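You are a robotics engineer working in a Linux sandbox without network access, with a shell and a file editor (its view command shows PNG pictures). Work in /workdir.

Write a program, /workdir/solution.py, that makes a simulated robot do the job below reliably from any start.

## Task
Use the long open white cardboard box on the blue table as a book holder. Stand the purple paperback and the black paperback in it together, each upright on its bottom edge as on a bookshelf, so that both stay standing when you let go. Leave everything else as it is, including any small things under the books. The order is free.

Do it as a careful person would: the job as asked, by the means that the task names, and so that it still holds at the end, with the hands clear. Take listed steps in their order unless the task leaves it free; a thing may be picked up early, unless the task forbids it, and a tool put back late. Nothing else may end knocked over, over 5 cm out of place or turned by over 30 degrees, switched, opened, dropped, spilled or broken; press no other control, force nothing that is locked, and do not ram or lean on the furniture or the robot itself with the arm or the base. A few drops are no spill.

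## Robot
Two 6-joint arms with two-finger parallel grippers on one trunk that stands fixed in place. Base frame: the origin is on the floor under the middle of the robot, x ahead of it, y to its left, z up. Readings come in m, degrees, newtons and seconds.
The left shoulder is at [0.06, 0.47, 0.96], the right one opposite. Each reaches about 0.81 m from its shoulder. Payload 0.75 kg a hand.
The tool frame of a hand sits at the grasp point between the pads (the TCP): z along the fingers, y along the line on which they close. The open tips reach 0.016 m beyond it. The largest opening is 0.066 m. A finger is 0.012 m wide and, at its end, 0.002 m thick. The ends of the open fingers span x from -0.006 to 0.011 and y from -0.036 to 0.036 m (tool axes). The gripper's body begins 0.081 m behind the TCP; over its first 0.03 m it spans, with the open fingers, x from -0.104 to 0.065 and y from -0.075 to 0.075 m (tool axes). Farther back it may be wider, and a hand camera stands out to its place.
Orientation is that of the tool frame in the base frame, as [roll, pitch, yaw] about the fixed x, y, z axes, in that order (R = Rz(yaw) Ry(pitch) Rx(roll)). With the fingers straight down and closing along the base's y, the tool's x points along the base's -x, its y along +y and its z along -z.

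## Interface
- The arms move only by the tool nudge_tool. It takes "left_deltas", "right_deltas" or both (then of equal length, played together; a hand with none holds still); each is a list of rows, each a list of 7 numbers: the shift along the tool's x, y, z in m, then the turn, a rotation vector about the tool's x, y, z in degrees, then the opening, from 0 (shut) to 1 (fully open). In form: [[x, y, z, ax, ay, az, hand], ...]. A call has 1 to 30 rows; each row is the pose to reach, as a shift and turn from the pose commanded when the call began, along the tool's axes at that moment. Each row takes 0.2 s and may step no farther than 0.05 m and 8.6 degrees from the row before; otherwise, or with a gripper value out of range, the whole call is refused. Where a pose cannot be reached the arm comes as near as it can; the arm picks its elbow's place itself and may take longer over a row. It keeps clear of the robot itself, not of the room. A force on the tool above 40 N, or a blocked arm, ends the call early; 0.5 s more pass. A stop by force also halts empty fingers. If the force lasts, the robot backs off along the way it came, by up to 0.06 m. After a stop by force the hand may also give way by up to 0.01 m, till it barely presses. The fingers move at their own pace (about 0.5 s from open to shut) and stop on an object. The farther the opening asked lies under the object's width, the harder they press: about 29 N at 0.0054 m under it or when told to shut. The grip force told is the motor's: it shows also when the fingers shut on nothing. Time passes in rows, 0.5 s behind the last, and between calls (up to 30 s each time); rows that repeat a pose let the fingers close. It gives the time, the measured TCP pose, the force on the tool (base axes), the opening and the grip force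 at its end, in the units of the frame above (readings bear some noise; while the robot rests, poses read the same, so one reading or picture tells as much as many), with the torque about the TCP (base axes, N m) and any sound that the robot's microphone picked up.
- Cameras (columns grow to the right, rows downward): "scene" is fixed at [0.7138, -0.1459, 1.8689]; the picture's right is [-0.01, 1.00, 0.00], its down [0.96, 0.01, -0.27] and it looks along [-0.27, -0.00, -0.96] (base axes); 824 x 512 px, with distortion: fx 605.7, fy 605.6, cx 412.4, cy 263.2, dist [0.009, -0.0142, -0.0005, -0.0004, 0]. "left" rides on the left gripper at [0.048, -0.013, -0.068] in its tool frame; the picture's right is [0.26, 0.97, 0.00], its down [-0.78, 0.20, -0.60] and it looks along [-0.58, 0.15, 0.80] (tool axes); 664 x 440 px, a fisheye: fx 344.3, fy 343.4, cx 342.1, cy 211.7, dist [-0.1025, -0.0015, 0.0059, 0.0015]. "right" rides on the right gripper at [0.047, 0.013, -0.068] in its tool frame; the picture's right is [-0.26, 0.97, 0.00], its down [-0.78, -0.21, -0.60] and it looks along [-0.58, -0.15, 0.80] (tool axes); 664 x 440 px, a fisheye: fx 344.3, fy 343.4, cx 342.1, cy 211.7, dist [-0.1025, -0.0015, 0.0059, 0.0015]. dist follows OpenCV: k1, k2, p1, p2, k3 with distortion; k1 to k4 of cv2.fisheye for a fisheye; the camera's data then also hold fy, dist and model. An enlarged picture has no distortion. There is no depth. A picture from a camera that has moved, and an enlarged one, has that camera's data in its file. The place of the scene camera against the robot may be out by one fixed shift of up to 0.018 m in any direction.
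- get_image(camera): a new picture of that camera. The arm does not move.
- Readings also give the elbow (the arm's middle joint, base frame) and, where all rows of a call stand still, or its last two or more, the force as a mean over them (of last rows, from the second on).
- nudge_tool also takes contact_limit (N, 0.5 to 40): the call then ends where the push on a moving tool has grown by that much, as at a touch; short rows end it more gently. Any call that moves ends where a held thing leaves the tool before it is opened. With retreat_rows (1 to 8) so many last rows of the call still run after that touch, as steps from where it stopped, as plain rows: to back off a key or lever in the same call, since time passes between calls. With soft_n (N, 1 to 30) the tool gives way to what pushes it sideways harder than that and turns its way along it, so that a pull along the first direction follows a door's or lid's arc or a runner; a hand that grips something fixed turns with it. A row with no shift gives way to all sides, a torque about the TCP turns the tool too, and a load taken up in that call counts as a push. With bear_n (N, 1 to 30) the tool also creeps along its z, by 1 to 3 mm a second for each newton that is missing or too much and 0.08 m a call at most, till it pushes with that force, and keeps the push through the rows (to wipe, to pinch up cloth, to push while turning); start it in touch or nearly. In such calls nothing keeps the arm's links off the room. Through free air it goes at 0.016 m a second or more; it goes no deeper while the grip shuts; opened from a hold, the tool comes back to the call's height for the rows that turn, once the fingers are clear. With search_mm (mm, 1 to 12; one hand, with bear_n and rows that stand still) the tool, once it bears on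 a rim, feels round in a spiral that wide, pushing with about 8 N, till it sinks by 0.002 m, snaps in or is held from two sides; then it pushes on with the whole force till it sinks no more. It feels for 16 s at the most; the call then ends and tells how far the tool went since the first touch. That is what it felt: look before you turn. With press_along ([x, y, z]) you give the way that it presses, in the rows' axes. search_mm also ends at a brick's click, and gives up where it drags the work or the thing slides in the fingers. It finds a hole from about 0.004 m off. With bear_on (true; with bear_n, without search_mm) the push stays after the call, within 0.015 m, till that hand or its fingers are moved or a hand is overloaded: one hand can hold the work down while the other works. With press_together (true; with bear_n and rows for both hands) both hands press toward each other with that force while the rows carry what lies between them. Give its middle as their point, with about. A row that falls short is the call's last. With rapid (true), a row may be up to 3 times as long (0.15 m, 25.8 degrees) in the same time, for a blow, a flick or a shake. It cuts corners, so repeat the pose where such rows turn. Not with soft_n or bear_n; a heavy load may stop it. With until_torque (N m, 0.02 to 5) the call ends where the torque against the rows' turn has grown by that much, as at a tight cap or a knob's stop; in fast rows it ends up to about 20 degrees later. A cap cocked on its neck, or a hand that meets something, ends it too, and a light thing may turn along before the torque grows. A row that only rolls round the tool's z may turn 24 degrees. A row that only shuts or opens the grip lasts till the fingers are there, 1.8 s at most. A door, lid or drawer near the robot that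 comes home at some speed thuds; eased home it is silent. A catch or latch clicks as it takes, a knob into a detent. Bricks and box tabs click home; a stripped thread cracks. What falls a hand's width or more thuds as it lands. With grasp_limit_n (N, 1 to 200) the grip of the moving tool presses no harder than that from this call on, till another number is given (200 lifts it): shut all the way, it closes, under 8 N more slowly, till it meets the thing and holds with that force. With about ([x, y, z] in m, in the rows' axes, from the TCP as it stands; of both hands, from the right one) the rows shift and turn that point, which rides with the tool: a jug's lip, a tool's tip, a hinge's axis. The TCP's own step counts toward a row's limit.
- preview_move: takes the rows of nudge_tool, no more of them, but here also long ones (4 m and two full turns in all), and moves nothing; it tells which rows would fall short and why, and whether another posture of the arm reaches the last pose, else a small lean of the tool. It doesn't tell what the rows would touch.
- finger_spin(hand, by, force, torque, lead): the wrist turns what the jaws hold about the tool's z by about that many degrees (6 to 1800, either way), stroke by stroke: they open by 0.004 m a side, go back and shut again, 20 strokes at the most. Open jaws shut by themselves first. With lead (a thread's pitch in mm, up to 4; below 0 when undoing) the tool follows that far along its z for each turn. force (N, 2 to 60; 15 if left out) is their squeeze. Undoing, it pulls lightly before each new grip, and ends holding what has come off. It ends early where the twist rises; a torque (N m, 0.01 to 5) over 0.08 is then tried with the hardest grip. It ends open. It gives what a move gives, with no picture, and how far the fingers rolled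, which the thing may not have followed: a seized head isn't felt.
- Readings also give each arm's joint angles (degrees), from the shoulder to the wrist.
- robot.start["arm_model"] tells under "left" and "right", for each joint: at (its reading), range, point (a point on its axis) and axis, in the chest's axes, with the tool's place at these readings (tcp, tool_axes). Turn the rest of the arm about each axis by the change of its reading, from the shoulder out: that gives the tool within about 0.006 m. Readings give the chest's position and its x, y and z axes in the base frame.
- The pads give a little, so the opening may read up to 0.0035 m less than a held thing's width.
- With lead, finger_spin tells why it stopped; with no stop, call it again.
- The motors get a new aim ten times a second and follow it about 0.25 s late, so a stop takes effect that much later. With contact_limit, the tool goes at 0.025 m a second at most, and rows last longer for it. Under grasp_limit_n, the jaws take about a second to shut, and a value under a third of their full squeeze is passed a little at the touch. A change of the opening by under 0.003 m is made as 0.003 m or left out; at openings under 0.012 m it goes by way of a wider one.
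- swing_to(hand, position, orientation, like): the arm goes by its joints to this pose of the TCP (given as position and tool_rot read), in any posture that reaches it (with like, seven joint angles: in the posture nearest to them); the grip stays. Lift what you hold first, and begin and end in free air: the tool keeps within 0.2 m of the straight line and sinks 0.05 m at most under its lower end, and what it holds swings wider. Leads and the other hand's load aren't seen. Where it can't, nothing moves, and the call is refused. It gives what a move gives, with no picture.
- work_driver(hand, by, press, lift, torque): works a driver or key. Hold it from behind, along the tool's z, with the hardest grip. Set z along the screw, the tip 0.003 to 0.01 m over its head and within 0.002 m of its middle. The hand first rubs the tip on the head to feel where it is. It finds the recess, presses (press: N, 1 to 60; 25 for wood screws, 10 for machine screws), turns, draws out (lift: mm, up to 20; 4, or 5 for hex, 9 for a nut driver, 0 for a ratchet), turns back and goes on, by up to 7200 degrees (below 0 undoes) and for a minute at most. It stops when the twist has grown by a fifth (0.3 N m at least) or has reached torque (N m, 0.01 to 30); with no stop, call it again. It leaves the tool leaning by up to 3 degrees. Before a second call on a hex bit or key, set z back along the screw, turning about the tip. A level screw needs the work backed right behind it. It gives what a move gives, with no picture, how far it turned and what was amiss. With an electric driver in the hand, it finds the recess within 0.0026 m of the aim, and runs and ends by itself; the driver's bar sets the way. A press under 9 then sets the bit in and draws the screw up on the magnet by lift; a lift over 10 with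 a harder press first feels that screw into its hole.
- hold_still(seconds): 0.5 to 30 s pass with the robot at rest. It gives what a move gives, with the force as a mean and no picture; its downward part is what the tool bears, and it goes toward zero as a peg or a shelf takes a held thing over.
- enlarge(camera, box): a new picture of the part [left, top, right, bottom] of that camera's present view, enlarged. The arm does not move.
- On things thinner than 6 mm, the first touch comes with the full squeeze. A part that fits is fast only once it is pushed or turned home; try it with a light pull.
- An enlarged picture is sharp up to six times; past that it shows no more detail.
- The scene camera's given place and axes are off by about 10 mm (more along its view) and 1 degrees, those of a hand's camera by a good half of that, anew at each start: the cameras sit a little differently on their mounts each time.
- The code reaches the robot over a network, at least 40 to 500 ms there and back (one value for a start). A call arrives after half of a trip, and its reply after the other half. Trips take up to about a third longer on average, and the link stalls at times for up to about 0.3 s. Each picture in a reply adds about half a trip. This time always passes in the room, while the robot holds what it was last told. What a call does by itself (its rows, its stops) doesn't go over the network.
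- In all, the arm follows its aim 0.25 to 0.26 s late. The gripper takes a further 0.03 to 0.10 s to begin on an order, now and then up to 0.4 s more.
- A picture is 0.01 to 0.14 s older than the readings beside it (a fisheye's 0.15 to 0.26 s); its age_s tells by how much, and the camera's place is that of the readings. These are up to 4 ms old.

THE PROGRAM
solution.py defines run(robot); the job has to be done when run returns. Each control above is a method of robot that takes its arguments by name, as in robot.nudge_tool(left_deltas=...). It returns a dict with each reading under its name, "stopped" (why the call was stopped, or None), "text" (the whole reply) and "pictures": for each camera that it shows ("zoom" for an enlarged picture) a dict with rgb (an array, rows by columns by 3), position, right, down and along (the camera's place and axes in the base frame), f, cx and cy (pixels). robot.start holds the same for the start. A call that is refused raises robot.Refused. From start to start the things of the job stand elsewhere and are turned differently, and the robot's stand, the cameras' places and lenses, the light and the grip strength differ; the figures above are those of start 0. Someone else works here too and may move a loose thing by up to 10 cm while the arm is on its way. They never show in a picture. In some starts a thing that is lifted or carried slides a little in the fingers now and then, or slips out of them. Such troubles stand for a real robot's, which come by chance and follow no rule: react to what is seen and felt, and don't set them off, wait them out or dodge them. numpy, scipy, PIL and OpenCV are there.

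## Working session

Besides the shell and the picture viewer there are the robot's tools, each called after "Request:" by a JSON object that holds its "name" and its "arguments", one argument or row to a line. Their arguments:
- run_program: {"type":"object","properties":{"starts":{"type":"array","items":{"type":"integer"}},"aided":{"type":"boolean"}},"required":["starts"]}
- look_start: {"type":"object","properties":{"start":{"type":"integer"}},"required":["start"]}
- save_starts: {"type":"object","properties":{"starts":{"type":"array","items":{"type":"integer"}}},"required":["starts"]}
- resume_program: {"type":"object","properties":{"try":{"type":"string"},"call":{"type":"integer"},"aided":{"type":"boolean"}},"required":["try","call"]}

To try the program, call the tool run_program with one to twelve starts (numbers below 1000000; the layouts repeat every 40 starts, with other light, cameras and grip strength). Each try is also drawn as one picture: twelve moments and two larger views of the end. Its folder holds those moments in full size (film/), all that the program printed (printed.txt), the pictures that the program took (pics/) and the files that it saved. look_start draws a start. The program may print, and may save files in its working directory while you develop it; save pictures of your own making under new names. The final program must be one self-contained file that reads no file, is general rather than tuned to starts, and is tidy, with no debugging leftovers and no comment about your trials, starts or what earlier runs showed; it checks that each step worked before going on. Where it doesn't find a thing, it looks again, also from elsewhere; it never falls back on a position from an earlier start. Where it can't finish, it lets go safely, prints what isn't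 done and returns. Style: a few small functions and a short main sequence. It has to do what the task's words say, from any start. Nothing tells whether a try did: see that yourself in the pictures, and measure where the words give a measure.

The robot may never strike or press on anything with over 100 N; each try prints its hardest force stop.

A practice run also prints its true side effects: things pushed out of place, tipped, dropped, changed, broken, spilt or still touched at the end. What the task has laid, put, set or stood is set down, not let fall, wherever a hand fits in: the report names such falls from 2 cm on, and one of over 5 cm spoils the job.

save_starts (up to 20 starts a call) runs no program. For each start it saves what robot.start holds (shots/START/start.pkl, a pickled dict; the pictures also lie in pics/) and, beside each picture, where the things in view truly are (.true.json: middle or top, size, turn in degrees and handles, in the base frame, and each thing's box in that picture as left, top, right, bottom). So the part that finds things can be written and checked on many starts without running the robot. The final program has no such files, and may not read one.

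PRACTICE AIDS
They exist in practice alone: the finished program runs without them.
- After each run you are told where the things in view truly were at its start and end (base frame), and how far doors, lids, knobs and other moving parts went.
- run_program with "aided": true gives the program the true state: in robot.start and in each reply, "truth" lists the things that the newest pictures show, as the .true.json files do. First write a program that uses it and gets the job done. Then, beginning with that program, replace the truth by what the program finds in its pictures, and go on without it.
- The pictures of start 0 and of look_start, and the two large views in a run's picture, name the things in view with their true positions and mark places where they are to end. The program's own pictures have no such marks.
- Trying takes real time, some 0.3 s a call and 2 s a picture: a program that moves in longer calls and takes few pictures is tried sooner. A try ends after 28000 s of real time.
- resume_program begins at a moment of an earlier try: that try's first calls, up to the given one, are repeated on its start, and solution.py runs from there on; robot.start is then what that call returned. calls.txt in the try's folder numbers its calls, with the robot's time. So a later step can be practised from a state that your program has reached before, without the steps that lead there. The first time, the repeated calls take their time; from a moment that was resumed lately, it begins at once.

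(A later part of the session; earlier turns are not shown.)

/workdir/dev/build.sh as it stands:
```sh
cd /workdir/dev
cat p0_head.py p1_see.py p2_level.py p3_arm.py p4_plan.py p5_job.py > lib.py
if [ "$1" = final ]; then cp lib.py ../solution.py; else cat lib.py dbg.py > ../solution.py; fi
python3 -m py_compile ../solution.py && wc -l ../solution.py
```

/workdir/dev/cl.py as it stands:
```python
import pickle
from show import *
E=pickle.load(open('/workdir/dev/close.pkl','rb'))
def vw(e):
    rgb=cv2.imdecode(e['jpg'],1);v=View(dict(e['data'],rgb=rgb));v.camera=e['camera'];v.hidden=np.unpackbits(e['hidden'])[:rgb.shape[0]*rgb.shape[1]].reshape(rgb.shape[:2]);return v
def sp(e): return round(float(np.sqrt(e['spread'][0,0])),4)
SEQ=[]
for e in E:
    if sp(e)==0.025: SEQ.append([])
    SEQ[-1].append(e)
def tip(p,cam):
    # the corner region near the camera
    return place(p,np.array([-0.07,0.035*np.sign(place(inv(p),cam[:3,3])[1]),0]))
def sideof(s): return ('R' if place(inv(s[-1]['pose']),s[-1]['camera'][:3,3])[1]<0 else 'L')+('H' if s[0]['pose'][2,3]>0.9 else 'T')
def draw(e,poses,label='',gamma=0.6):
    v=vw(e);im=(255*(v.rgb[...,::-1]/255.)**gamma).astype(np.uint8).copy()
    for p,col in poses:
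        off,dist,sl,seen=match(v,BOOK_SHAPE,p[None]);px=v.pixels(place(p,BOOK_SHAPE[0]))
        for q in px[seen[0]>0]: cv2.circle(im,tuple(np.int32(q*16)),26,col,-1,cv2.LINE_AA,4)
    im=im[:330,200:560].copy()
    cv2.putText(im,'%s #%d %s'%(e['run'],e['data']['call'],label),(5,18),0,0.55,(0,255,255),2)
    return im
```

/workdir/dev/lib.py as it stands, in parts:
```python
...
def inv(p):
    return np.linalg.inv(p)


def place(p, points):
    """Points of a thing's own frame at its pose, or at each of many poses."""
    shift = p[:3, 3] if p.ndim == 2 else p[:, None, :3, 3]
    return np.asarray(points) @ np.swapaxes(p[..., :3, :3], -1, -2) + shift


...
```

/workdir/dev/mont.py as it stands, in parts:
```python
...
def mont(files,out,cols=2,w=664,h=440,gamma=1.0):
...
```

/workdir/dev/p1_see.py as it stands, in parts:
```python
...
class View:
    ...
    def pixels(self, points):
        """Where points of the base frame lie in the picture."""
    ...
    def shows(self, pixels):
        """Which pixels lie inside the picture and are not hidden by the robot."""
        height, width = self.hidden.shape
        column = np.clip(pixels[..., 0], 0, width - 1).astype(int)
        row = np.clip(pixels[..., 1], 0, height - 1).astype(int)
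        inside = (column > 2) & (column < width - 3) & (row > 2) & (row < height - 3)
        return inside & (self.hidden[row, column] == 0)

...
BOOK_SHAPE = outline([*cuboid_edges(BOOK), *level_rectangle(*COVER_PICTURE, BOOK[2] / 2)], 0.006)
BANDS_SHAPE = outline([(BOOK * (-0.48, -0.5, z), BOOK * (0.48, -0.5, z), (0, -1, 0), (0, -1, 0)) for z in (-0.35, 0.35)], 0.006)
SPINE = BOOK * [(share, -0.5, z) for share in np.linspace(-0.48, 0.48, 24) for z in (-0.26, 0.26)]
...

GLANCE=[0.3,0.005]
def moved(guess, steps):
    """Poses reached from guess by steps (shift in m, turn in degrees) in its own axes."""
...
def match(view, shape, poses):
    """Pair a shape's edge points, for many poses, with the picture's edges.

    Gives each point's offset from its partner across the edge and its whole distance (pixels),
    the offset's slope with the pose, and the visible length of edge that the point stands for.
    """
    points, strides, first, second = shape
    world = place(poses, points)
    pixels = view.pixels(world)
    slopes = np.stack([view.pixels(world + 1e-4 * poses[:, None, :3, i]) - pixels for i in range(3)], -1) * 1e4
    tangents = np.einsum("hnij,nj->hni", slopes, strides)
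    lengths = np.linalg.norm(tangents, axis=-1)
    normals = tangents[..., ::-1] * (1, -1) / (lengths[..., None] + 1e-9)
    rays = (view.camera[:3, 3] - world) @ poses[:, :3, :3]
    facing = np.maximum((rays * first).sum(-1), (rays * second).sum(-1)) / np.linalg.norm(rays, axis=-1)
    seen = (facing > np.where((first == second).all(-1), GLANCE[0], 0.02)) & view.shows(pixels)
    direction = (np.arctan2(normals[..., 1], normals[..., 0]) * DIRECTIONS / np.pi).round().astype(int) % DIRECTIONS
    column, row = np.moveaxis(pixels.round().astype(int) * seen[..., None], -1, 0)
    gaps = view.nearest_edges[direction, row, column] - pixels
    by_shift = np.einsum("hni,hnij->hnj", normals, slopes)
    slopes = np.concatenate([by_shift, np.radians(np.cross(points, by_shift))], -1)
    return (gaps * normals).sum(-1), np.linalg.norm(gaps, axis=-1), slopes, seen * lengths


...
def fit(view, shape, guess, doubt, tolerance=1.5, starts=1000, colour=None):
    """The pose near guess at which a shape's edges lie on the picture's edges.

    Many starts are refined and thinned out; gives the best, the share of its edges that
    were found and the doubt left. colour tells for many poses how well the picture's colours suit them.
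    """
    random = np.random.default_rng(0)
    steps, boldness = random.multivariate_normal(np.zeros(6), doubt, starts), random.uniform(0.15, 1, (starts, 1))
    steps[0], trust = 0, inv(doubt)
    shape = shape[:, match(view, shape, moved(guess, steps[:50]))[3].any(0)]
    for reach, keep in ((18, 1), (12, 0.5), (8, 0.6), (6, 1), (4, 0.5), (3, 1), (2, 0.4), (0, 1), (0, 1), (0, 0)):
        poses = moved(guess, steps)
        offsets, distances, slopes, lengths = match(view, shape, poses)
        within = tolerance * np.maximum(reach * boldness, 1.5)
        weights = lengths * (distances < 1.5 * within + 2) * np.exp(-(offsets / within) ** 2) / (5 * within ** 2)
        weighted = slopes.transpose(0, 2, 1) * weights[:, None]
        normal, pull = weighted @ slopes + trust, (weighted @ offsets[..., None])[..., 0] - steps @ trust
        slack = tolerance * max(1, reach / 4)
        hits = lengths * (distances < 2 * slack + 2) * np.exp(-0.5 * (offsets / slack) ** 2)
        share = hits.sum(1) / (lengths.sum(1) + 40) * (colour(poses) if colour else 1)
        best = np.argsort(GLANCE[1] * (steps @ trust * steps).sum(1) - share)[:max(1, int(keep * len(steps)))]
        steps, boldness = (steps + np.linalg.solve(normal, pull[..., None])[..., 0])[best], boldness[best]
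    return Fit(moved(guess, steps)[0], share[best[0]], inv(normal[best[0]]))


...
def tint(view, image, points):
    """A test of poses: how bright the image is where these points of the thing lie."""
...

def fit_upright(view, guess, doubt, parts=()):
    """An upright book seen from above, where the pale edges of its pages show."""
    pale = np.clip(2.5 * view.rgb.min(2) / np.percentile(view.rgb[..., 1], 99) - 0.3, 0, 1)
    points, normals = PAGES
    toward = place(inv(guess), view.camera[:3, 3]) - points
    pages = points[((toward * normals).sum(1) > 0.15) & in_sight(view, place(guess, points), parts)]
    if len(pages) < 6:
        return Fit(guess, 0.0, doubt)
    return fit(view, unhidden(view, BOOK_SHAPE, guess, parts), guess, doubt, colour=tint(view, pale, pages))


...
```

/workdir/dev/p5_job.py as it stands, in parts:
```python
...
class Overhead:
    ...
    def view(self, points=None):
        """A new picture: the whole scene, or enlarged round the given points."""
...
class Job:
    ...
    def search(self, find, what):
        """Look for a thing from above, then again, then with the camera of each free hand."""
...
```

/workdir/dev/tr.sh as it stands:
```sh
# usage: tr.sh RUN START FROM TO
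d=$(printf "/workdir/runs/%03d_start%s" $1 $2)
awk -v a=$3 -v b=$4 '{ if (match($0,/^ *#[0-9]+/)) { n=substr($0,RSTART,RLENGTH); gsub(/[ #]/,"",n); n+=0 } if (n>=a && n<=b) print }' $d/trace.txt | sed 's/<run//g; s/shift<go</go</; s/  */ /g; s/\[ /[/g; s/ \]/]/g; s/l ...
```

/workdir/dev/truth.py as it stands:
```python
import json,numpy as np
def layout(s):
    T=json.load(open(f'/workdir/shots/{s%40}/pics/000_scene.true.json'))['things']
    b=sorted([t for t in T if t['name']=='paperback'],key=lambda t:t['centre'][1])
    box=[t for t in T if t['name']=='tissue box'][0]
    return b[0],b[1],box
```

View /workdir/view/a.png

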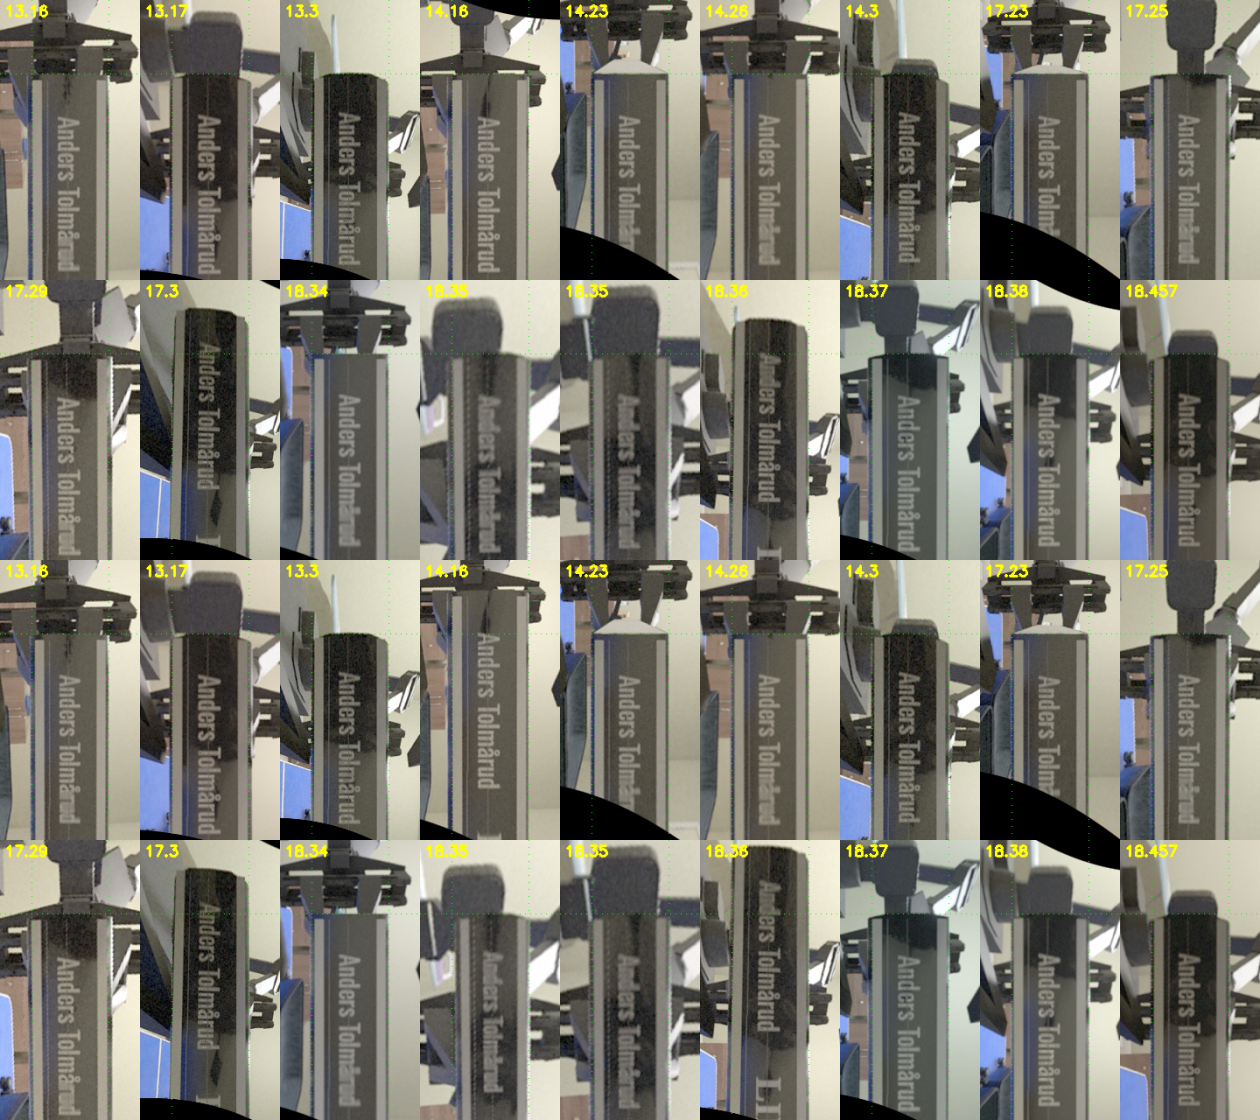

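View /workdir/view/c1.png

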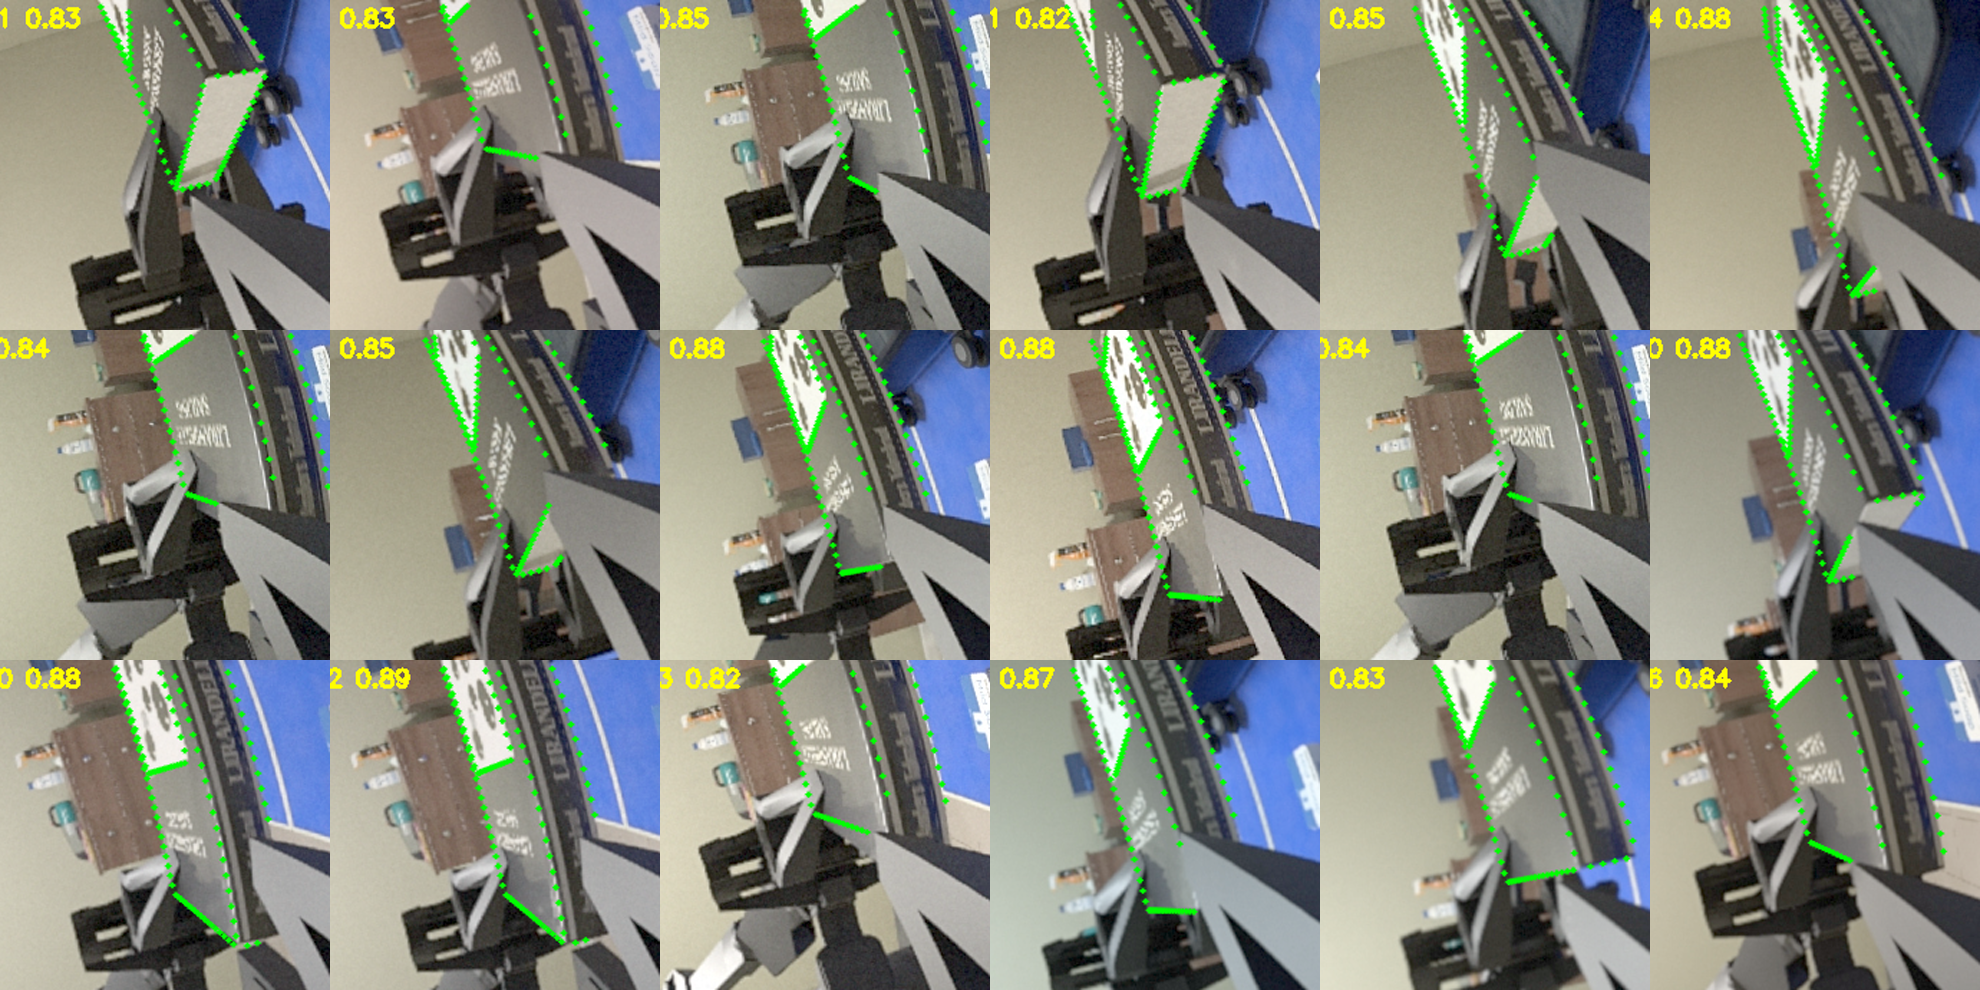

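```bash
cd /workdir/dev; cat t_plan2.py t_find.py; sh tr.sh 18 35 215 330 170 | grep -vE "swing" | head -70
```

```text
from lib import *
import lib,sys,pickle
from truth import *
from multiprocessing import Pool
d=pickle.load(open('../shots/0/start.pkl','rb'));arms=[Arm(None,side,d) for side in ('left','right')]
def world(s):
    T=layout(s);box=pose((*T[2]['centre'][:2],TABLE),(0,0,T[2]['yaw']))
    return box,{n:pose(t['centre'],(0,0,h)) for n,t,h in zip(NAMES,T,(-7.5,-4.3))}
def job(a):
    s,(b1,u1,b2,u2)=a
    def placing_stations(goal, hold):
        tool = goal @ hold
        back = -tool[:3, 2] * (1, 1, 0) / np.linalg.norm(tool[:2, 2])
        short, away = pose(b1 * back + u1 * UP) @ tool, backed(tool, 0.08)
        return [pose(b2 * back + u2 * UP) @ short, short, raised(tool, 0.105), tool, away, pose(0.04 * back + 0.09 * UP) @ away]
    lib.placing_stations=placing_stations
    box,B=world(s);solids=[place(box,BOX_CORNERS*1.15)]
    takes={n:list(ways_to_take(arms,B[n],solids)) for n in NAMES};name,p=first_of_two(arms,box,takes,list(itertools.permutations(takes)))
    q=best_plan(takes[NAMES[name=='purple']],ways_to_stand(arms,box,slots_beside(p.stand.slot)))
    return max(p.stand.cost,q.stand.cost),(p.take.arm is not p.stand.arm)+(q.take.arm is not q.stand.arm)
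if __name__=='__main__':
    P=Pool(2)
    for c in [(.09,.21,0,.001),(.1,.22,.02,.07),(.1,.22,0,.05),(.1,.22,.04,.04),(.1,.22,-.03,.06),(.11,.21,.05,.03)]:
        r=np.array(P.map(job,[(s,c) for s in range(40)]));o=np.argsort(-r[:,0])[:6]
        print(c,[(int(i),round(float(r[i,0]),2)) for i in o],r[:,1].sum())
from lib import *
import lib,sys
from truth import *; import pickle,time
from multiprocessing import Pool
np.set_printoptions(suppress=True,linewidth=200,precision=3)
S=[];_f=lib.fit
def spy(*a,**k):
    r=_f(*a,**k);S.append(round(float(r.share),2));return r
lib.fit=spy
def job(s):
    d=pickle.load(open(f'../shots/{s}/start.pkl','rb'));v=View(d['pictures']['scene']);T=layout(s);t0=time.time()
    v.camera[:3,:3]=levelling(v)@v.camera[:3,:3]
    S.clear();box=find_box(v);sb=sorted(S)[::-1]
    if box is None: return '%d no box %s'%(s,sb)
    v.camera[2,3]+=TABLE-box[2,3];box=raised(box,TABLE-box[2,3]);B={};sh=[]
    for n in NAMES:
        S.clear();B[n]=find_book(v,n,[box,*B.values()]);sh.append((max(S[:2]),min(S[:2]),max(S[2:])))
        if B[n] is None: return '%d no %s %s'%(s,n,S)
    e=[(B['purple'][:3,3]-T[0]['centre']),B['black'][:3,3]-T[1]['centre'],box[:3,3]-[*T[2]['centre'][:2],0.72]]
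    bad=max(np.abs(e[1]-e[2]).max(),np.abs(e[0]-e[2]).max())>0.013 or max(abs(heading(B[n][:,0])+6) for n in NAMES)>4
    arms=[Arm(None,side,d) for side in ('left','right')];solids=[place(box,BOX_CORNERS*1.15)]
    takes={n:list(ways_to_take(arms,B[n],solids)) for n in NAMES};name,p=first_of_two(arms,box,takes,list(itertools.permutations(takes)))
    q=best_plan(takes[NAMES[name=='purple']],ways_to_stand(arms,box,slots_beside(p.stand.slot)))
    pl=lambda p:'%s%d %s%d %d %.2f'%(p.take.arm.side[0],p.take.slant,p.stand.arm.side[0],p.stand.slant,p.stand.slot[0]*p.stand.slot[2]*1000,p.cost)
    return '%d %s %s %s'%(s,'BAD %s'%np.round(np.array(e)*1000).tolist() if bad else '',sb[:2],[x[0] for x in sh])
if __name__=='__main__':
    print('\n'.join(Pool(2).map(job,range(int(sys.argv[1]),int(sys.argv[2])),1)))
#217 scene pap[0.553 -0.08 0.812] y-44 t0 f0.723 tis[0.519 -0.074 0.756] y-132 t0 f0.720 pap[0.381 -0.411 1.046] y-38 t93 f1.029
 fit fit_box<__init__ box share 0.82 n270 at [0.515 -0.077 0.72] h47.7 lean [-0. -0.] step [0. 0. -0.] [-0. 0. -0.]
#218 left pap[0.553 -0.08 0.812] y-44 t0 f0.723 tis[0.519 -0.074 0.756] y-132 t0 f0.720 pap[0.381 -0.411 1.046] y-38 t93 f1.028
 fit fit_box<__init__ box share 0.54 n213 at [0.528 -0.072 0.706] h45.8 lean [3.9 -2.3] step [13. -7. -14.] [-2.3 -3.8 -1.9]
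REFUSED after #224 it found no way there; nothing moved [34. -25. 0. 128. -101. -14. 97.]
 #227 t309 r go<stand p[0.399 -0.177 1.094] q[36 -15 128 -59 -13 54] F[-1 0 2] w0.0207 
#228 left pap[0.553 -0.08 0.812] y-44 t0 f0.723 tis[0.519 -0.074 0.756] y-132 t0 f0.720 pap[0.43 -0.193 1.191] y-44 t134 f1.089
#229 scene pap[0.553 -0.08 0.812] y-44 t0 f0.723 tis[0.519 -0.074 0.756] y-132 t0 f0.720 pap[0.43 -0.194 1.191] y-44 t134 f1.089
 fit fit_upright<see 0.26 n245 at [0.445 -0.183 1.086] h50.7 lean [0.3 -2.2] step [-58. -9. 38.] [-2.8 3.2 1.]
 fit both<see 0.04 n250 at [0.395 -0.14 1.042] h46.0 lean [-2.3 2.3] step [-16. -10. -29.] [1.8 -1.2 -1.6]
 fit fit_upright<both 0.08 n246 at [0.394 -0.177 1.054] h41.3 lean [-0.2 0.6] step [-10. -28. 26.] [4.8 1.8 2.]
 fit both<see 0.00 n248 at [0.445 -0.183 1.086] h50.7 lean [0.3 -2.2] step [0. -0. 0.] [0. -0. 0.]
 fit fit_upright<both 0.40 n256 at [0.44 -0.191 1.134] h52.0 lean [-3.1 -4.8] step [-49. -9. -1.] [-1.1 2.6 -3.4]
Trouble: the book is not to be seen at the box.
TROUBLE #229 the book is not to be seen at the box
#230 scene pap[0.553 -0.08 0.812] y-44 t0 f0.723 tis[0.519 -0.074 0.756] y-132 t0 f0.720 pap[0.43 -0.193 1.191] y-44 t134 f1.088
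 #231 t313 r set_fingers<draw_back<_d p[0.399 -0.177 1.092] q[36 -14 128 -58 -13 54] F[-5 0 0] w0.0207 
 #232 t316 l set_fingers<let_go<draw_back<_d p[0.491 0.181 0.964] q[22 25 79 33 67 -93] F[-5 2 1] w0.0660 
 #233 t318 l go<let_go<draw_back p[0.494 0.222 1.012] q[18 22 74 32 78 -92] F[-2 0 -10] w0.0660 
 #234 t319 l set_fingers<let_go<draw_back<_d p[0.494 0.223 1.012] q[18 22 74 32 78 -92] F[2 -1 -9] w0.0660 
 #235 t320 l go<draw_back<_d p[0.494 0.224 1.083] q[17 22 62 32 89 -85] F[-7 2 -10] w0.0660 
 #236 t321 r go<draw_back<_d p[0.398 -0.175 1.091] q[36 -14 127 -66 -13 62] F[-4 -5 -7] w0.0207 
Trouble: the right arm stopped: stopped (right hand): the held thing left the tool; the commanded pose is now the measured one.
TROUBLE #241 the right arm stopped: stopped (right hand): the held thing left the tool; the commanded pose is now the measured one
#242 scene pap[0.553 -0.08 0.812] y-44 t0 f0.723 tis[0.519 -0.074 0.756] y-132 t0 f0.720 pap[0.478 -0.495 0.731] y107 t90 f0.720
 #243 t330 r set_fingers<draw_back<_d p[0.414 -0.487 1.084] q[16 -12 106 -35 75 91] F[0 0 0] w0.0000 
 #244 t332 l set_fingers<let_go<draw_back<_d p[0.304 0.561 1.114] q[-20 -17 98 0 101 -21] F[0 0 1] w0.0660 
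 #245 t334 l go<let_go<draw_back p[0.304 0.56 1.193] q[-20 -13 78 0 116 -21] F[-10 -6 -15] w0.0660 
 #246 t336 l set_fingers<let_go<draw_back<_d p[0.304 0.56 1.194] q[-20 -13 78 0 116 -21] F[-10 -5 -15] w0.0660 
 #247 t336 l go<draw_back<_d p[0.304 0.561 1.204] q[-20 -12 75 0 118 -21] F[-10 -5 -16] w0.0660 
 #248 t339 r set_fingers<let_go<draw_back<_d p[0.414 -0.487 1.084] q[16 -12 106 -35 75 91] F[4 2 5] w0.0530 
 #249 t342 r go<let_go<draw_back p[0.388 -0.448 1.141] q[25 -13 96 -36 90 91] F[-1 -1 -8] w0.0530 
 #250 t343 r set_fingers<let_go<draw_back<_d p[0.387 -0.448 1.142] q[25 -13 96 -36 91 91] F[-1 -2 -8] w0.0660 
 #251 t344 r go<draw_back<_d p[0.387 -0.448 1.153] q[25 -13 94 -36 92 90] F[-3 -3 -10] w0.0660 
#257 scene pap[0.553 -0.08 0.812] y-44 t0 f0.723 tis[0.519 -0.074 0.756] y-132 t0 f0.720 pap[0.478 -0.495 0.731] y107 t90 f0.720
#258 scene pap[0.553 -0.08 0.812] y-44 t0 f0.723 tis[0.519 -0.074 0.756] y-132 t0 f0.720 pap[0.478 -0.495 0.731] y107 t90 f0.720
 fit fit_upright<check_standing 0.79 n145 at [0.552 -0.083 0.813] h45.5 lean [1. 1.2] step [-1. 1. -1.] [1.1 0.2 0.]
#259 scene pap[0.553 -0.08 0.812] y-44 t0 f0.723 tis[0.519 -0.074 0.756] y-132 t0 f0.720 pap[0.478 -0.495 0.731] y107 t90 f0.720
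SURVEY box [0.515 -0.077 0.72] 48 {'black': (array([0.486, -0.478, 0.773]), 107)} {'purple': array([0.02 , -0.032, 0.092])}
PLAN black left 45 right 75 [-0.015 0.018 1.] 19.21
REFUSED after #260 it found no way there; nothing moved [45. 45. 0. 40. -18. 128. 30.]
REFUSED after #261 it found no way there; nothing moved [44. 45. 0. 40. -18. 128. 30.]
REFUSED after #262 it found no way there; nothing moved [48. 48. 0. 38. -19. 129. 32.]
Trouble: the left arm stopped: stopped (left hand): the force on the tool passed its limit at 41 N (the readings are from after the stop); the commanded pose is now the m
TROUBLE #263 the left arm stopped: stopped (left hand): the force on the tool passed its limit at 41 N (the readings are from after the stop); the commanded pose is now t
#264 scene pap[0.553 -0.08 0.812] y-44 t0 f0.723 tis[0.519 -0.074 0.756] y-132 t0 f0.720 pap[0.478 -0.495 0.731] y107 t90 f0.720
 #265 t362 l set_fingers<let_go<draw_back<_d p[0.432 0.232 0.987] q[39 42 47 -16 123 26] F[13 -10 -1] w0.0660 ['stops so far: 1, the hardest at 41 N']
 #266 t363 l go<let_go<draw_back p[0.441 0.227 1.002] q[39 42 43 -16 123 25] F[13 -9 5] w0.0660 stopped in row 3 (left hand): the force on the tool passed its limit at 40
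 #267 t364 l set_fingers<let_go<draw_back<_d p[0.441 0.227 1.002] q[39 42 43 -16 123 25] F[12 -8 5] w0.0660 ['stops so far: 2, the hardest at 41 N']
 #268 t365 l go<draw_back<_d p[0.445 0.225 1.01] q[39 42 41 -17 123 24] F[4 -2 1] w0.0660 stopped in row 2 (left hand): the force on the tool passed its limit at 40 N (th
 #269 t368 r set_fingers<let_go<draw_back<_d p[0.303 -0.561 1.114] q[-20 -17 98 0 101 -20] F[-1 0 -2] w0.0660 ['stops so far: 3, the hardest at 41 N']
 #270 t370 r go<let_go<draw_back p[0.302 -0.56 1.195] q[-20 -13 78 0 117 -20] F[-9 5 -15] w0.0660 ['stops so far: 3, the hardest at 41 N']
 #271 t371 r set_fingers<let_go<draw_back<_d p[0.302 -0.561 1.195] q[-20 -13 77 0 117 -20] F[-10 5 -14] w0.0660 ['stops so far: 3, the hardest at 41 N']
 #272 t372 r go<draw_back<_d p[0.302 -0.561 1.204] q[-20 -12 74 0 119 -20] F[-9 5 -15] w0.0660 ['stops so far: 3, the hardest at 41 N']
#276 scene pap[0.553 -0.08 0.812] y-44 t0 f0.723 tis[0.519 -0.074 0.756] y-132 t0 f0.720 pap[0.478 -0.495 0.731] y107 t90 f0.720
#277 scene pap[0.553 -0.08 0.812] y-44 t0 f0.723 tis[0.519 -0.074 0.756] y-132 t0 f0.720 pap[0.478 -0.495 0.731] y107 t90 f0.720
 fit fit_upright<check_standing 0.78 n145 at [0.552 -0.083 0.814] h45.7 lean [1. 1.2] step [-2. 1. -1.] [1. 0.2 0.]
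#278 scene pap[0.553 -0.08 0.812] y-44 t0 f0.723 tis[0.519 -0.074 0.756] y-132 t0 f0.720 pap[0.478 -0.495 0.731] y107 t90 f0.720
SURVEY box [0.515 -0.077 0.72] 48 {'black': (array([0.487, -0.479, 0.773]), -73)} {'purple': array([0.02 , -0.032, 0.092])}
PLAN black right 30 right 30 [-0.015 0.018 1.] 0.41
#282 right pap[0.553 -0.08 0.812] y-44 t0 f0.723 tis[0.519 -0.074 0.756] y-132 t0 f0.720 pap[0.478 -0.495 0.731] y107 t90 f0.720
 fit see_close<grasp 0.72 n256 at [0.514 -0.471 0.758] h-66.5 lean [5.9 1.2] step [0. 29. -15.] [1.5 -5.9 6.9]
 #285 t391 r go<grasp<take p[0.369 -0.39 0.807] q[53 51 134 -91 91 92] F[-5 -4 9] w0.0660 ['stops so far: 3, the hardest at 41 N']
 #286 t392 r go<grasp<take p[0.372 -0.385 0.806] q[53 51 132 -90 91 92] F[-3 -5 9] w0.0660 ['stops so far: 3, the hardest at 41 N']
#287 right pap[0.553 -0.08 0.812] y-44 t0 f0.723 tis[0.519 -0.074 0.756] y-132 t0 f0.720 pap[0.478 -0.495 0.731] y107 t90 f0.720
 fit see_close<grasp 0.85 n256 at [0.513 -0.466 0.736] h-65.7 lean [1.3 0.1] step [-7. 0. -22.] [-1. 4.7 0.8]
 #288 t394 r go<grasp<take p[0.402 -0.384 0.748] q[48 60 124 -96 87 93] F[-4 -4 10] w0.0660 ['stops so far: 3, the hardest at 41 N']
 #289 t395 r go<grasp<take p[0.404 -0.385 0.744] q[48 60 123 -97 87 93] F[-5 -3 10] w0.0660 ['stops so far: 3, the hardest at 41 N']
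#290 right pap[0.553 -0.08 0.812] y-44 t0 f0.723 tis[0.519 -0.074 0.756] y-132 t0 f0.720 pap[0.478 -0.495 0.731] y107 t90 f0.720
 fit see_close<grasp 0.85 n256 at [0.505 -0.446 0.733] h-66.2 lean [0.6 0.7] step [-22. 1. -2.] [0.6 0.7 -0.6]
```

```bash
cd /workdir/dev; cp p1_see.py p1_v3.py; cp p5_job.py p5_v3.py; cp p4_plan.py p4_v3.py; python3 - <<'EOF'
s=open('p1_see.py').read()
s=s.replace("GLANCE=[0.3,0.005]\n","").replace("np.argsort(GLANCE[1] * (steps","np.argsort(0.005 * (steps")
s=s.replace('''    facing = np.maximum((rays * first).sum(-1), (rays * second).sum(-1)) / np.linalg.norm(rays, axis=-1)
    seen = (facing > np.where((first == second).all(-1), GLANCE[0], 0.02)) & view.shows(pixels)
''','''    ranges = np.linalg.norm(rays, axis=-1)
    facing = np.maximum((rays * first).sum(-1), (rays * second).sum(-1)) / ranges
    seen = (facing > np.where((first == second).all(-1), np.minimum(0.6 * ranges, 0.3), 0.02)) & view.shows(pixels)
''')
s=s.replace('''def fit_upright(''','''def fit_close(view, name, guess, doubt, starts):
    """A book seen from near by; its spine has to be dark, and the black one's bears two bands."""
    shape = np.hstack([BOOK_SHAPE, BANDS_SHAPE]) if name == "black" else BOOK_SHAPE
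    dark = np.clip((135 - cv2.blur(view.rgb, (3, 3)).max(2).astype(float)) / 40, 0, 1)
    x, y, z = place(inv(guess), view.camera[:3, 3])
    return fit(view, shape, guess, doubt, 2.5, starts, tint(view, dark, SPINE) if z < -y else None)


def fit_upright(''')
open('p1_see.py','w').write(s)
EOF
sh build.sh; cat > t_cl7.py <<'EOF'
from cl import *
from multiprocessing import Pool
def job(i):
    s=SEQ[i]
    if len(s)<4: return ''
    sd=sideof(s);name='black' if sd in('RH','LT') or s[0]['data']['call']==275 else 'purple'
    g=s[0]['guess'];P=[];sh=[]
    for e in s:
        f=fit_close(vw(e),name,g,e['spread'],500+int(1.5e5*sp(e)));g=f.pose;P.append(g);sh.append(f.share)
    cam=s[3]['camera'];d=[np.linalg.norm(tip(a,cam)-tip(e['pose'],cam))*1000 for a,e in zip(P,s)]
    return '%s %s diff %s share %s z %s cam %s'%(s[0]['run'],sd,np.round(d).astype(int),np.round(sh,2),np.round([p[2,3] for p in P],3),np.round(place(inv(P[0]),s[0]['camera'][:3,3]),2))
if __name__=='__main__':
    R=Pool(2).map(job,range(len(SEQ)),1);open('o1.txt','w').write('\n'.join(r for r in R if r))
EOF
time OMP_NUM_THREADS=1 python3 t_cl7.py; python3 - <<'EOF'
import re,numpy as np
L=open('/workdir/dev/o1.txt').read().split('\n')
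num=lambda l,k:np.array(re.search(k+r' \[(.*?)\]',l).group(1).split(),float)
for l in L:
    if ' RH ' not in l and (num(l,'diff').max()>3 or num(l,'share').min()<0.78): print(l)
Z=np.array([num(l,' z') for l in L if 'T diff' in l]);print(Z.min(0),Z.max(0));S=np.array([num(l,'share') for l in L]);print(np.sort(S,0)[:4])
for k in('RT','RH'): print([l.split('cam')[1] for l in L if k in l][:8])
EOF
```

```text
1161 ../solution.py
13.12 RT diff [62 11  1  1] share [0.68 0.86 0.87 0.93] z [0.75  0.781 0.788 0.79 ] cam [-0.07 -0.28  0.22]
13.12 LH diff [ 0 30 33 22] share [0.91 0.75 0.87 0.86] z [1.044 1.045 1.042 1.043] cam [-0.06  0.26  0.12]
13.13 LT diff [0 5 5 2] share [0.92 0.84 0.92 0.95] z [0.808 0.805 0.805 0.805] cam [-0.05  0.23  0.14]
13.13 RT diff [11  4  3  1] share [0.6  0.79 0.9  0.87] z [0.797 0.786 0.788 0.791] cam [-0.1  -0.23  0.17]
13.16 LT diff [0 4 0 0] share [0.92 0.87 0.91 0.94] z [0.811 0.81  0.809 0.809] cam [-0.02  0.23  0.15]
13.17 RT diff [0 9 0 0] share [0.89 0.86 0.9  0.84] z [0.823 0.809 0.808 0.808] cam [ 0.03 -0.22  0.17]
13.3 LT diff [0 5 0 0] share [0.94 0.9  0.91 0.95] z [0.807 0.799 0.798 0.798] cam [-0.05  0.24  0.15]
14.16 RT diff [0 4 0 1] share [0.84 0.9  0.88 0.94] z [0.824 0.808 0.807 0.807] cam [-0.09 -0.22  0.16]
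14.23 LT diff [0 5 6 0] share [0.92 0.88 0.91 0.95] z [0.798 0.795 0.796 0.796] cam [-0.03  0.25  0.15]
14.24 LT diff [ 0 19  6  2] share [0.93 0.87 0.91 0.94] z [0.797 0.803 0.801 0.802] cam [-0.04  0.26  0.15]
14.25 LT diff [0 5 6 4] share [0.91 0.91 0.92 0.95] z [0.792 0.796 0.8   0.8  ] cam [0.02 0.24 0.15]
14.27 LH diff [0 5 5 5] share [0.9  0.78 0.9  0.94] z [1.021 1.017 1.019 1.021] cam [-0.02  0.24  0.15]
14.27 LT diff [0 5 0 0] share [0.93 0.88 0.87 0.94] z [0.803 0.808 0.807 0.808] cam [-0.03  0.25  0.15]
14.28 RT diff [0 3 0 0] share [0.74 0.87 0.86 0.87] z [0.782 0.786 0.792 0.794] cam [ 0.03 -0.26  0.16]
17.23 LT diff [0 4 0 0] share [0.92 0.88 0.91 0.94] z [0.798 0.795 0.796 0.795] cam [-0.03  0.25  0.15]
17.24 LT diff [0 7 0 0] share [0.94 0.87 0.92 0.91] z [0.796 0.798 0.799 0.799] cam [-0.04  0.26  0.14]
17.24 LH diff [0 6 0 0] share [0.91 0.82 0.92 0.91] z [1.035 1.035 1.039 1.039] cam [-0.01  0.24  0.13]
17.24 RT diff [43 55 64 53] share [0.49 0.46 0.5  0.53] z [0.765 0.76  0.756 0.759] cam [ 0.01 -0.2   0.19]
17.25 LT diff [0 5 0 0] share [0.92 0.91 0.91 0.94] z [0.792 0.797 0.8   0.8  ] cam [0.02 0.24 0.15]
17.29 LT diff [0 9 7 3] share [0.93 0.89 0.9  0.94] z [0.797 0.801 0.801 0.802] cam [-0.05  0.27  0.16]
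17.29 RT diff [0 1 0 2] share [0.64 0.87 0.89 0.86] z [0.789 0.794 0.796 0.796] cam [-0.06 -0.26  0.16]
17.3 LT diff [0 4 0 0] share [0.94 0.91 0.91 0.91] z [0.807 0.798 0.798 0.798] cam [-0.05  0.24  0.15]
17.30 RT diff [55  7  1  1] share [0.71 0.82 0.89 0.92] z [0.771 0.793 0.798 0.799] cam [-0.08 -0.25  0.2 ]
17.30 LH diff [0 5 1 0] share [0.9  0.78 0.89 0.94] z [1.026 1.032 1.034 1.035] cam [-0.04  0.26  0.14]
17.31 LT diff [0 4 7 2] share [0.92 0.81 0.9  0.93] z [0.799 0.799 0.8   0.801] cam [-0.05  0.25  0.15]
17.31 RT diff [62 59 48 31] share [0.66 0.73 0.72 0.71] z [0.766 0.777 0.791 0.794] cam [ 0.03 -0.26  0.21]
17.32 LH diff [0 6 0 0] share [0.88 0.84 0.91 0.92] z [1.026 1.03  1.032 1.036] cam [0.04 0.24 0.14]
18.104 RT diff [0 3 0 0] share [0.71 0.83 0.85 0.92] z [0.803 0.789 0.789 0.789] cam [-0.04 -0.24  0.17]
18.104 LH diff [0 7 0 0] share [0.89 0.8  0.92 0.88] z [1.035 1.035 1.037 1.038] cam [-0.    0.24  0.13]
18.104 LT diff [0 5 0 0] share [0.93 0.84 0.92 0.94] z [0.795 0.8   0.801 0.802] cam [-0.04  0.25  0.16]
18.200 RT diff [1 2 0 0] share [0.62 0.81 0.91 0.88] z [0.818 0.807 0.806 0.804] cam [ 0.03 -0.24  0.15]
18.281 LT diff [0 4 5 2] share [0.93 0.89 0.92 0.95] z [0.789 0.796 0.797 0.798] cam [-0.05  0.26  0.14]
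18.281 RT diff [0 2 7 2] share [0.87 0.86 0.89 0.91] z [0.799 0.793 0.791 0.793] cam [-0.11 -0.23  0.15]
18.281 LH diff [0 5 0 2] share [0.89 0.81 0.9  0.95] z [1.018 1.015 1.022 1.023] cam [-0.03  0.26  0.14]
18.33 RT diff [62  8  2  2] share [0.65 0.8  0.87 0.92] z [0.763 0.789 0.794 0.797] cam [-0.1  -0.29  0.21]
18.33 LH diff [ 0 12  0  0] share [0.91 0.79 0.86 0.94] z [1.044 1.036 1.038 1.036] cam [-0.05  0.24  0.13]
18.33 LT diff [0 8 0 0] share [0.92 0.9  0.89 0.94] z [0.812 0.802 0.801 0.801] cam [-0.05  0.21  0.14]
18.34 LT diff [0 5 0 0] share [0.93 0.89 0.91 0.95] z [0.79  0.789 0.79  0.791] cam [-0.05  0.26  0.16]
18.342 RT diff [30 10  3  2] share [0.55 0.84 0.84 0.9 ] z [0.775 0.792 0.796 0.798] cam [-0.1  -0.26  0.19]
18.35 RT diff [17 38 21  0] share [0.63 0.72 0.76 0.87] z [0.766 0.778 0.775 0.78 ] cam [ 0.04 -0.21  0.2 ]
18.35 LT diff [0 5 0 0] share [0.92 0.87 0.91 0.95] z [0.791 0.808 0.809 0.809] cam [-0.02  0.25  0.16]
18.36 RT diff [44 49 38 30] share [0.66 0.66 0.62 0.72] z [0.791 0.801 0.816 0.817] cam [-0.06 -0.24  0.19]
18.37 LT diff [0 4 5 2] share [0.93 0.88 0.92 0.94] z [0.806 0.802 0.803 0.803] cam [-0.03  0.23  0.14]
18.37 RT diff [0 3 0 0] share [0.7  0.87 0.87 0.88] z [0.799 0.797 0.798 0.798] cam [-0.03 -0.25  0.16]
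18.38 LT diff [0 5 5 0] share [0.92 0.87 0.88 0.95] z [0.809 0.803 0.802 0.801] cam [-0.05  0.24  0.16]
18.38 RT diff [0 2 1 0] share [0.65 0.83 0.89 0.91] z [0.816 0.805 0.804 0.804] cam [-0.04 -0.25  0.16]
18.39 LH diff [0 5 0 0] share [0.88 0.79 0.92 0.94] z [1.007 1.013 1.017 1.018] cam [0.03 0.23 0.17]
18.39 LT diff [0 5 0 0] share [0.92 0.88 0.92 0.95] z [0.801 0.802 0.802 0.802] cam [-0.02  0.23  0.16]
18.457 RT diff [0 5 2 0] share [0.91 0.87 0.9  0.91] z [0.823 0.809 0.809 0.809] cam [ 0.03 -0.23  0.16]
[0.75  0.76  0.756 0.759] [0.824 0.82  0.817 0.817]
[[0.49 0.46 0.5  0.53]
 [0.55 0.66 0.62 0.71]
 [0.6  0.72 0.72 0.72]
 [0.62 0.73 0.76 0.78]]
[' [-0.07 -0.28  0.22]', ' [-0.1  -0.23  0.17]', ' [-0.09 -0.22  0.16]', ' [ 0.03 -0.22  0.17]', ' [-0.06 -0.23  0.15]', ' [-0.09 -0.22  0.16]', ' [ 0.01 -0.23  0.15]', ' [-0.09 -0.25  0.15]']
[' [-0.08 -0.2   0.17]', ' [ 0.03 -0.22  0.16]', ' [ 0.03 -0.22  0.14]', ' [-0.1  -0.2   0.17]', ' [-0.1  -0.22  0.15]', ' [-0.08 -0.2   0.17]', ' [ 0.03 -0.23  0.14]', ' [-0.12 -0.22  0.15]']
real	2m45.003s
user	4m59.922s
sys	0m21.739s
```

```bash
cd /workdir/dev; sed -i 's/tint(view, dark, SPINE) if z < -y else None/tint(view, dark, SPINE) if y < 0 and z < 0.11 else None/' p1_see.py; sh build.sh; grep -E "PLAN|TROUBLE|REFUSED|SURVEY" ../runs/017_start24/trace.txt | cut -c1-170; cat > t_cl8.py <<'EOF'
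from cl import *
ims=[]
for s in SEQ:
    if len(s)==4 and (s[0]['run'],sideof(s)) in (('13.12','LH'),('14.24','LT'),('17.29','LT'),('18.33','LH')) or (s[0]['run'],s[0]['data']['call'])==('17.24',275):
        name='black' if sideof(s) in('RH','LT') else 'purple';g=s[0]['guess']
        for e in s:
            f=fit_close(vw(e),name,g,e['spread'],500+int(1.5e5*sp(e)));g=f.pose
            v=vw(e);im=(255*(v.rgb[...,::-1]/255.)**0.8).astype(np.uint8).copy()
            for p,col in ((e['pose'],(0,0,255)),(g,(0,255,0))):
                seen=match(v,BOOK_SHAPE,p[None])[3];px=v.pixels(place(p,BOOK_SHAPE[0]))
                for q in px[seen[0]>0]: cv2.circle(im,tuple(np.int32(q*16)),20,col,-1,cv2.LINE_AA,4)
            im=im[:260,100:520].copy();cv2.putText(im,'%s #%d %.2f %.2f'%(e['run'],e['data']['call'],e['share'],f.share),(5,250),0,0.55,(0,255,255),2);ims.append(im)
mont(ims,'/workdir/view/a.png',4,490,303)
EOF
python3 t_cl8.py
```

```text
1161 ../solution.py
SURVEY box [ 0.549 -0.019  0.72 ] -66 {'purple': (array([ 0.547, -0.225,  0.8  ]), -8), 'black': (array([0.545, 0.273, 0.794]), -4)} {}
PLAN black left 60 left 60 [0.018 0.025 1.   ] 0.33
SURVEY box [ 0.549 -0.019  0.72 ] -66 {'purple': (array([ 0.547, -0.225,  0.8  ]), -8), 'black': (array([0.545, 0.273, 0.794]), -4)} {}
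PLAN black left 60 left 60 [0.018 0.025 1.   ] 0.25
SURVEY box [ 0.549 -0.019  0.72 ] -66 {'purple': (array([ 0.547, -0.225,  0.799]), -8)} {'black': array([0.02 , 0.028, 0.092])}
PLAN purple right 60 left 60 [-0.015 -0.022  1.   ] 1.1
SURVEY box [ 0.549 -0.019  0.72 ] -66 {'purple': (array([ 0.547, -0.225,  0.799]), -8)} {'black': array([0.02 , 0.028, 0.092])}
PLAN purple left 60 left 60 [-0.015 -0.022  1.   ] 0.23
SURVEY box [0.282 0.58  0.72 ] 1 {'purple': (array([ 0.573, -0.062,  0.801]), -67), 'black': (array([0.328, 0.037, 0.816]), 1)} {}
PLAN black left 30 left 30 [ 0.018 -0.025  1.   ] 1.27
TROUBLE #187 the left hand's camera does not show the book where it should be
SURVEY box [0.281 0.581 0.72 ] 0 {'purple': (array([ 0.573, -0.062,  0.803]), -68), 'black': (array([0.327, 0.037, 0.816]), 1)} {}
PLAN black left 30 left 30 [ 0.018 -0.025  1.   ] 1.25
TROUBLE #212 the left hand's camera does not show the book where it should be
SURVEY box [0.285 0.038 0.72 ] 0 {'purple': (array([ 0.573, -0.062,  0.796]), -67), 'black': (array([ 0.315, -0.331,  0.821]), 0)} {}
PLAN purple right 75 right 75 [ 0.018 -0.025  1.   ] 4.1
TROUBLE #235 the right hand's camera does not show the book where it should be
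SURVEY box [0.286 0.036 0.72 ] 0 {'purple': (array([ 0.574, -0.063,  0.796]), -68), 'black': (array([ 0.327, -0.331,  0.804]), 0)} {}
PLAN purple right 75 right 75 [ 0.018 -0.025  1.   ] 4.12
TROUBLE #255 the right hand's camera does not show the book where it should be
SURVEY box [0.287 0.036 0.72 ] 0 {'purple': (array([ 0.574, -0.063,  0.796]), -68), 'black': (array([ 0.327, -0.331,  0.802]), 0)} {}
PLAN purple right 75 right 75 [ 0.018 -0.025  1.   ] 4.11
TROUBLE #287 the right hand does not hold the book
SURVEY box [0.287 0.035 0.72 ] 0 {'purple': (array([ 0.58 , -0.058,  0.789]), -70), 'black': (array([ 0.315, -0.331,  0.816]), 0)} {}
PLAN purple right 75 right 75 [ 0.018 -0.025  1.   ] 4.87
TROUBLE #308 the right hand's camera does not show the book where it should be
SURVEY box [0.287 0.035 0.72 ] 0 {'purple': (array([ 0.58 , -0.059,  0.789]), -69), 'black': (array([ 0.327, -0.331,  0.801]), 0)} {}
PLAN purple right 75 right 75 [ 0.018 -0.025  1.   ] 4.82
TROUBLE #328 the right hand's camera does not show the book where it should be
```

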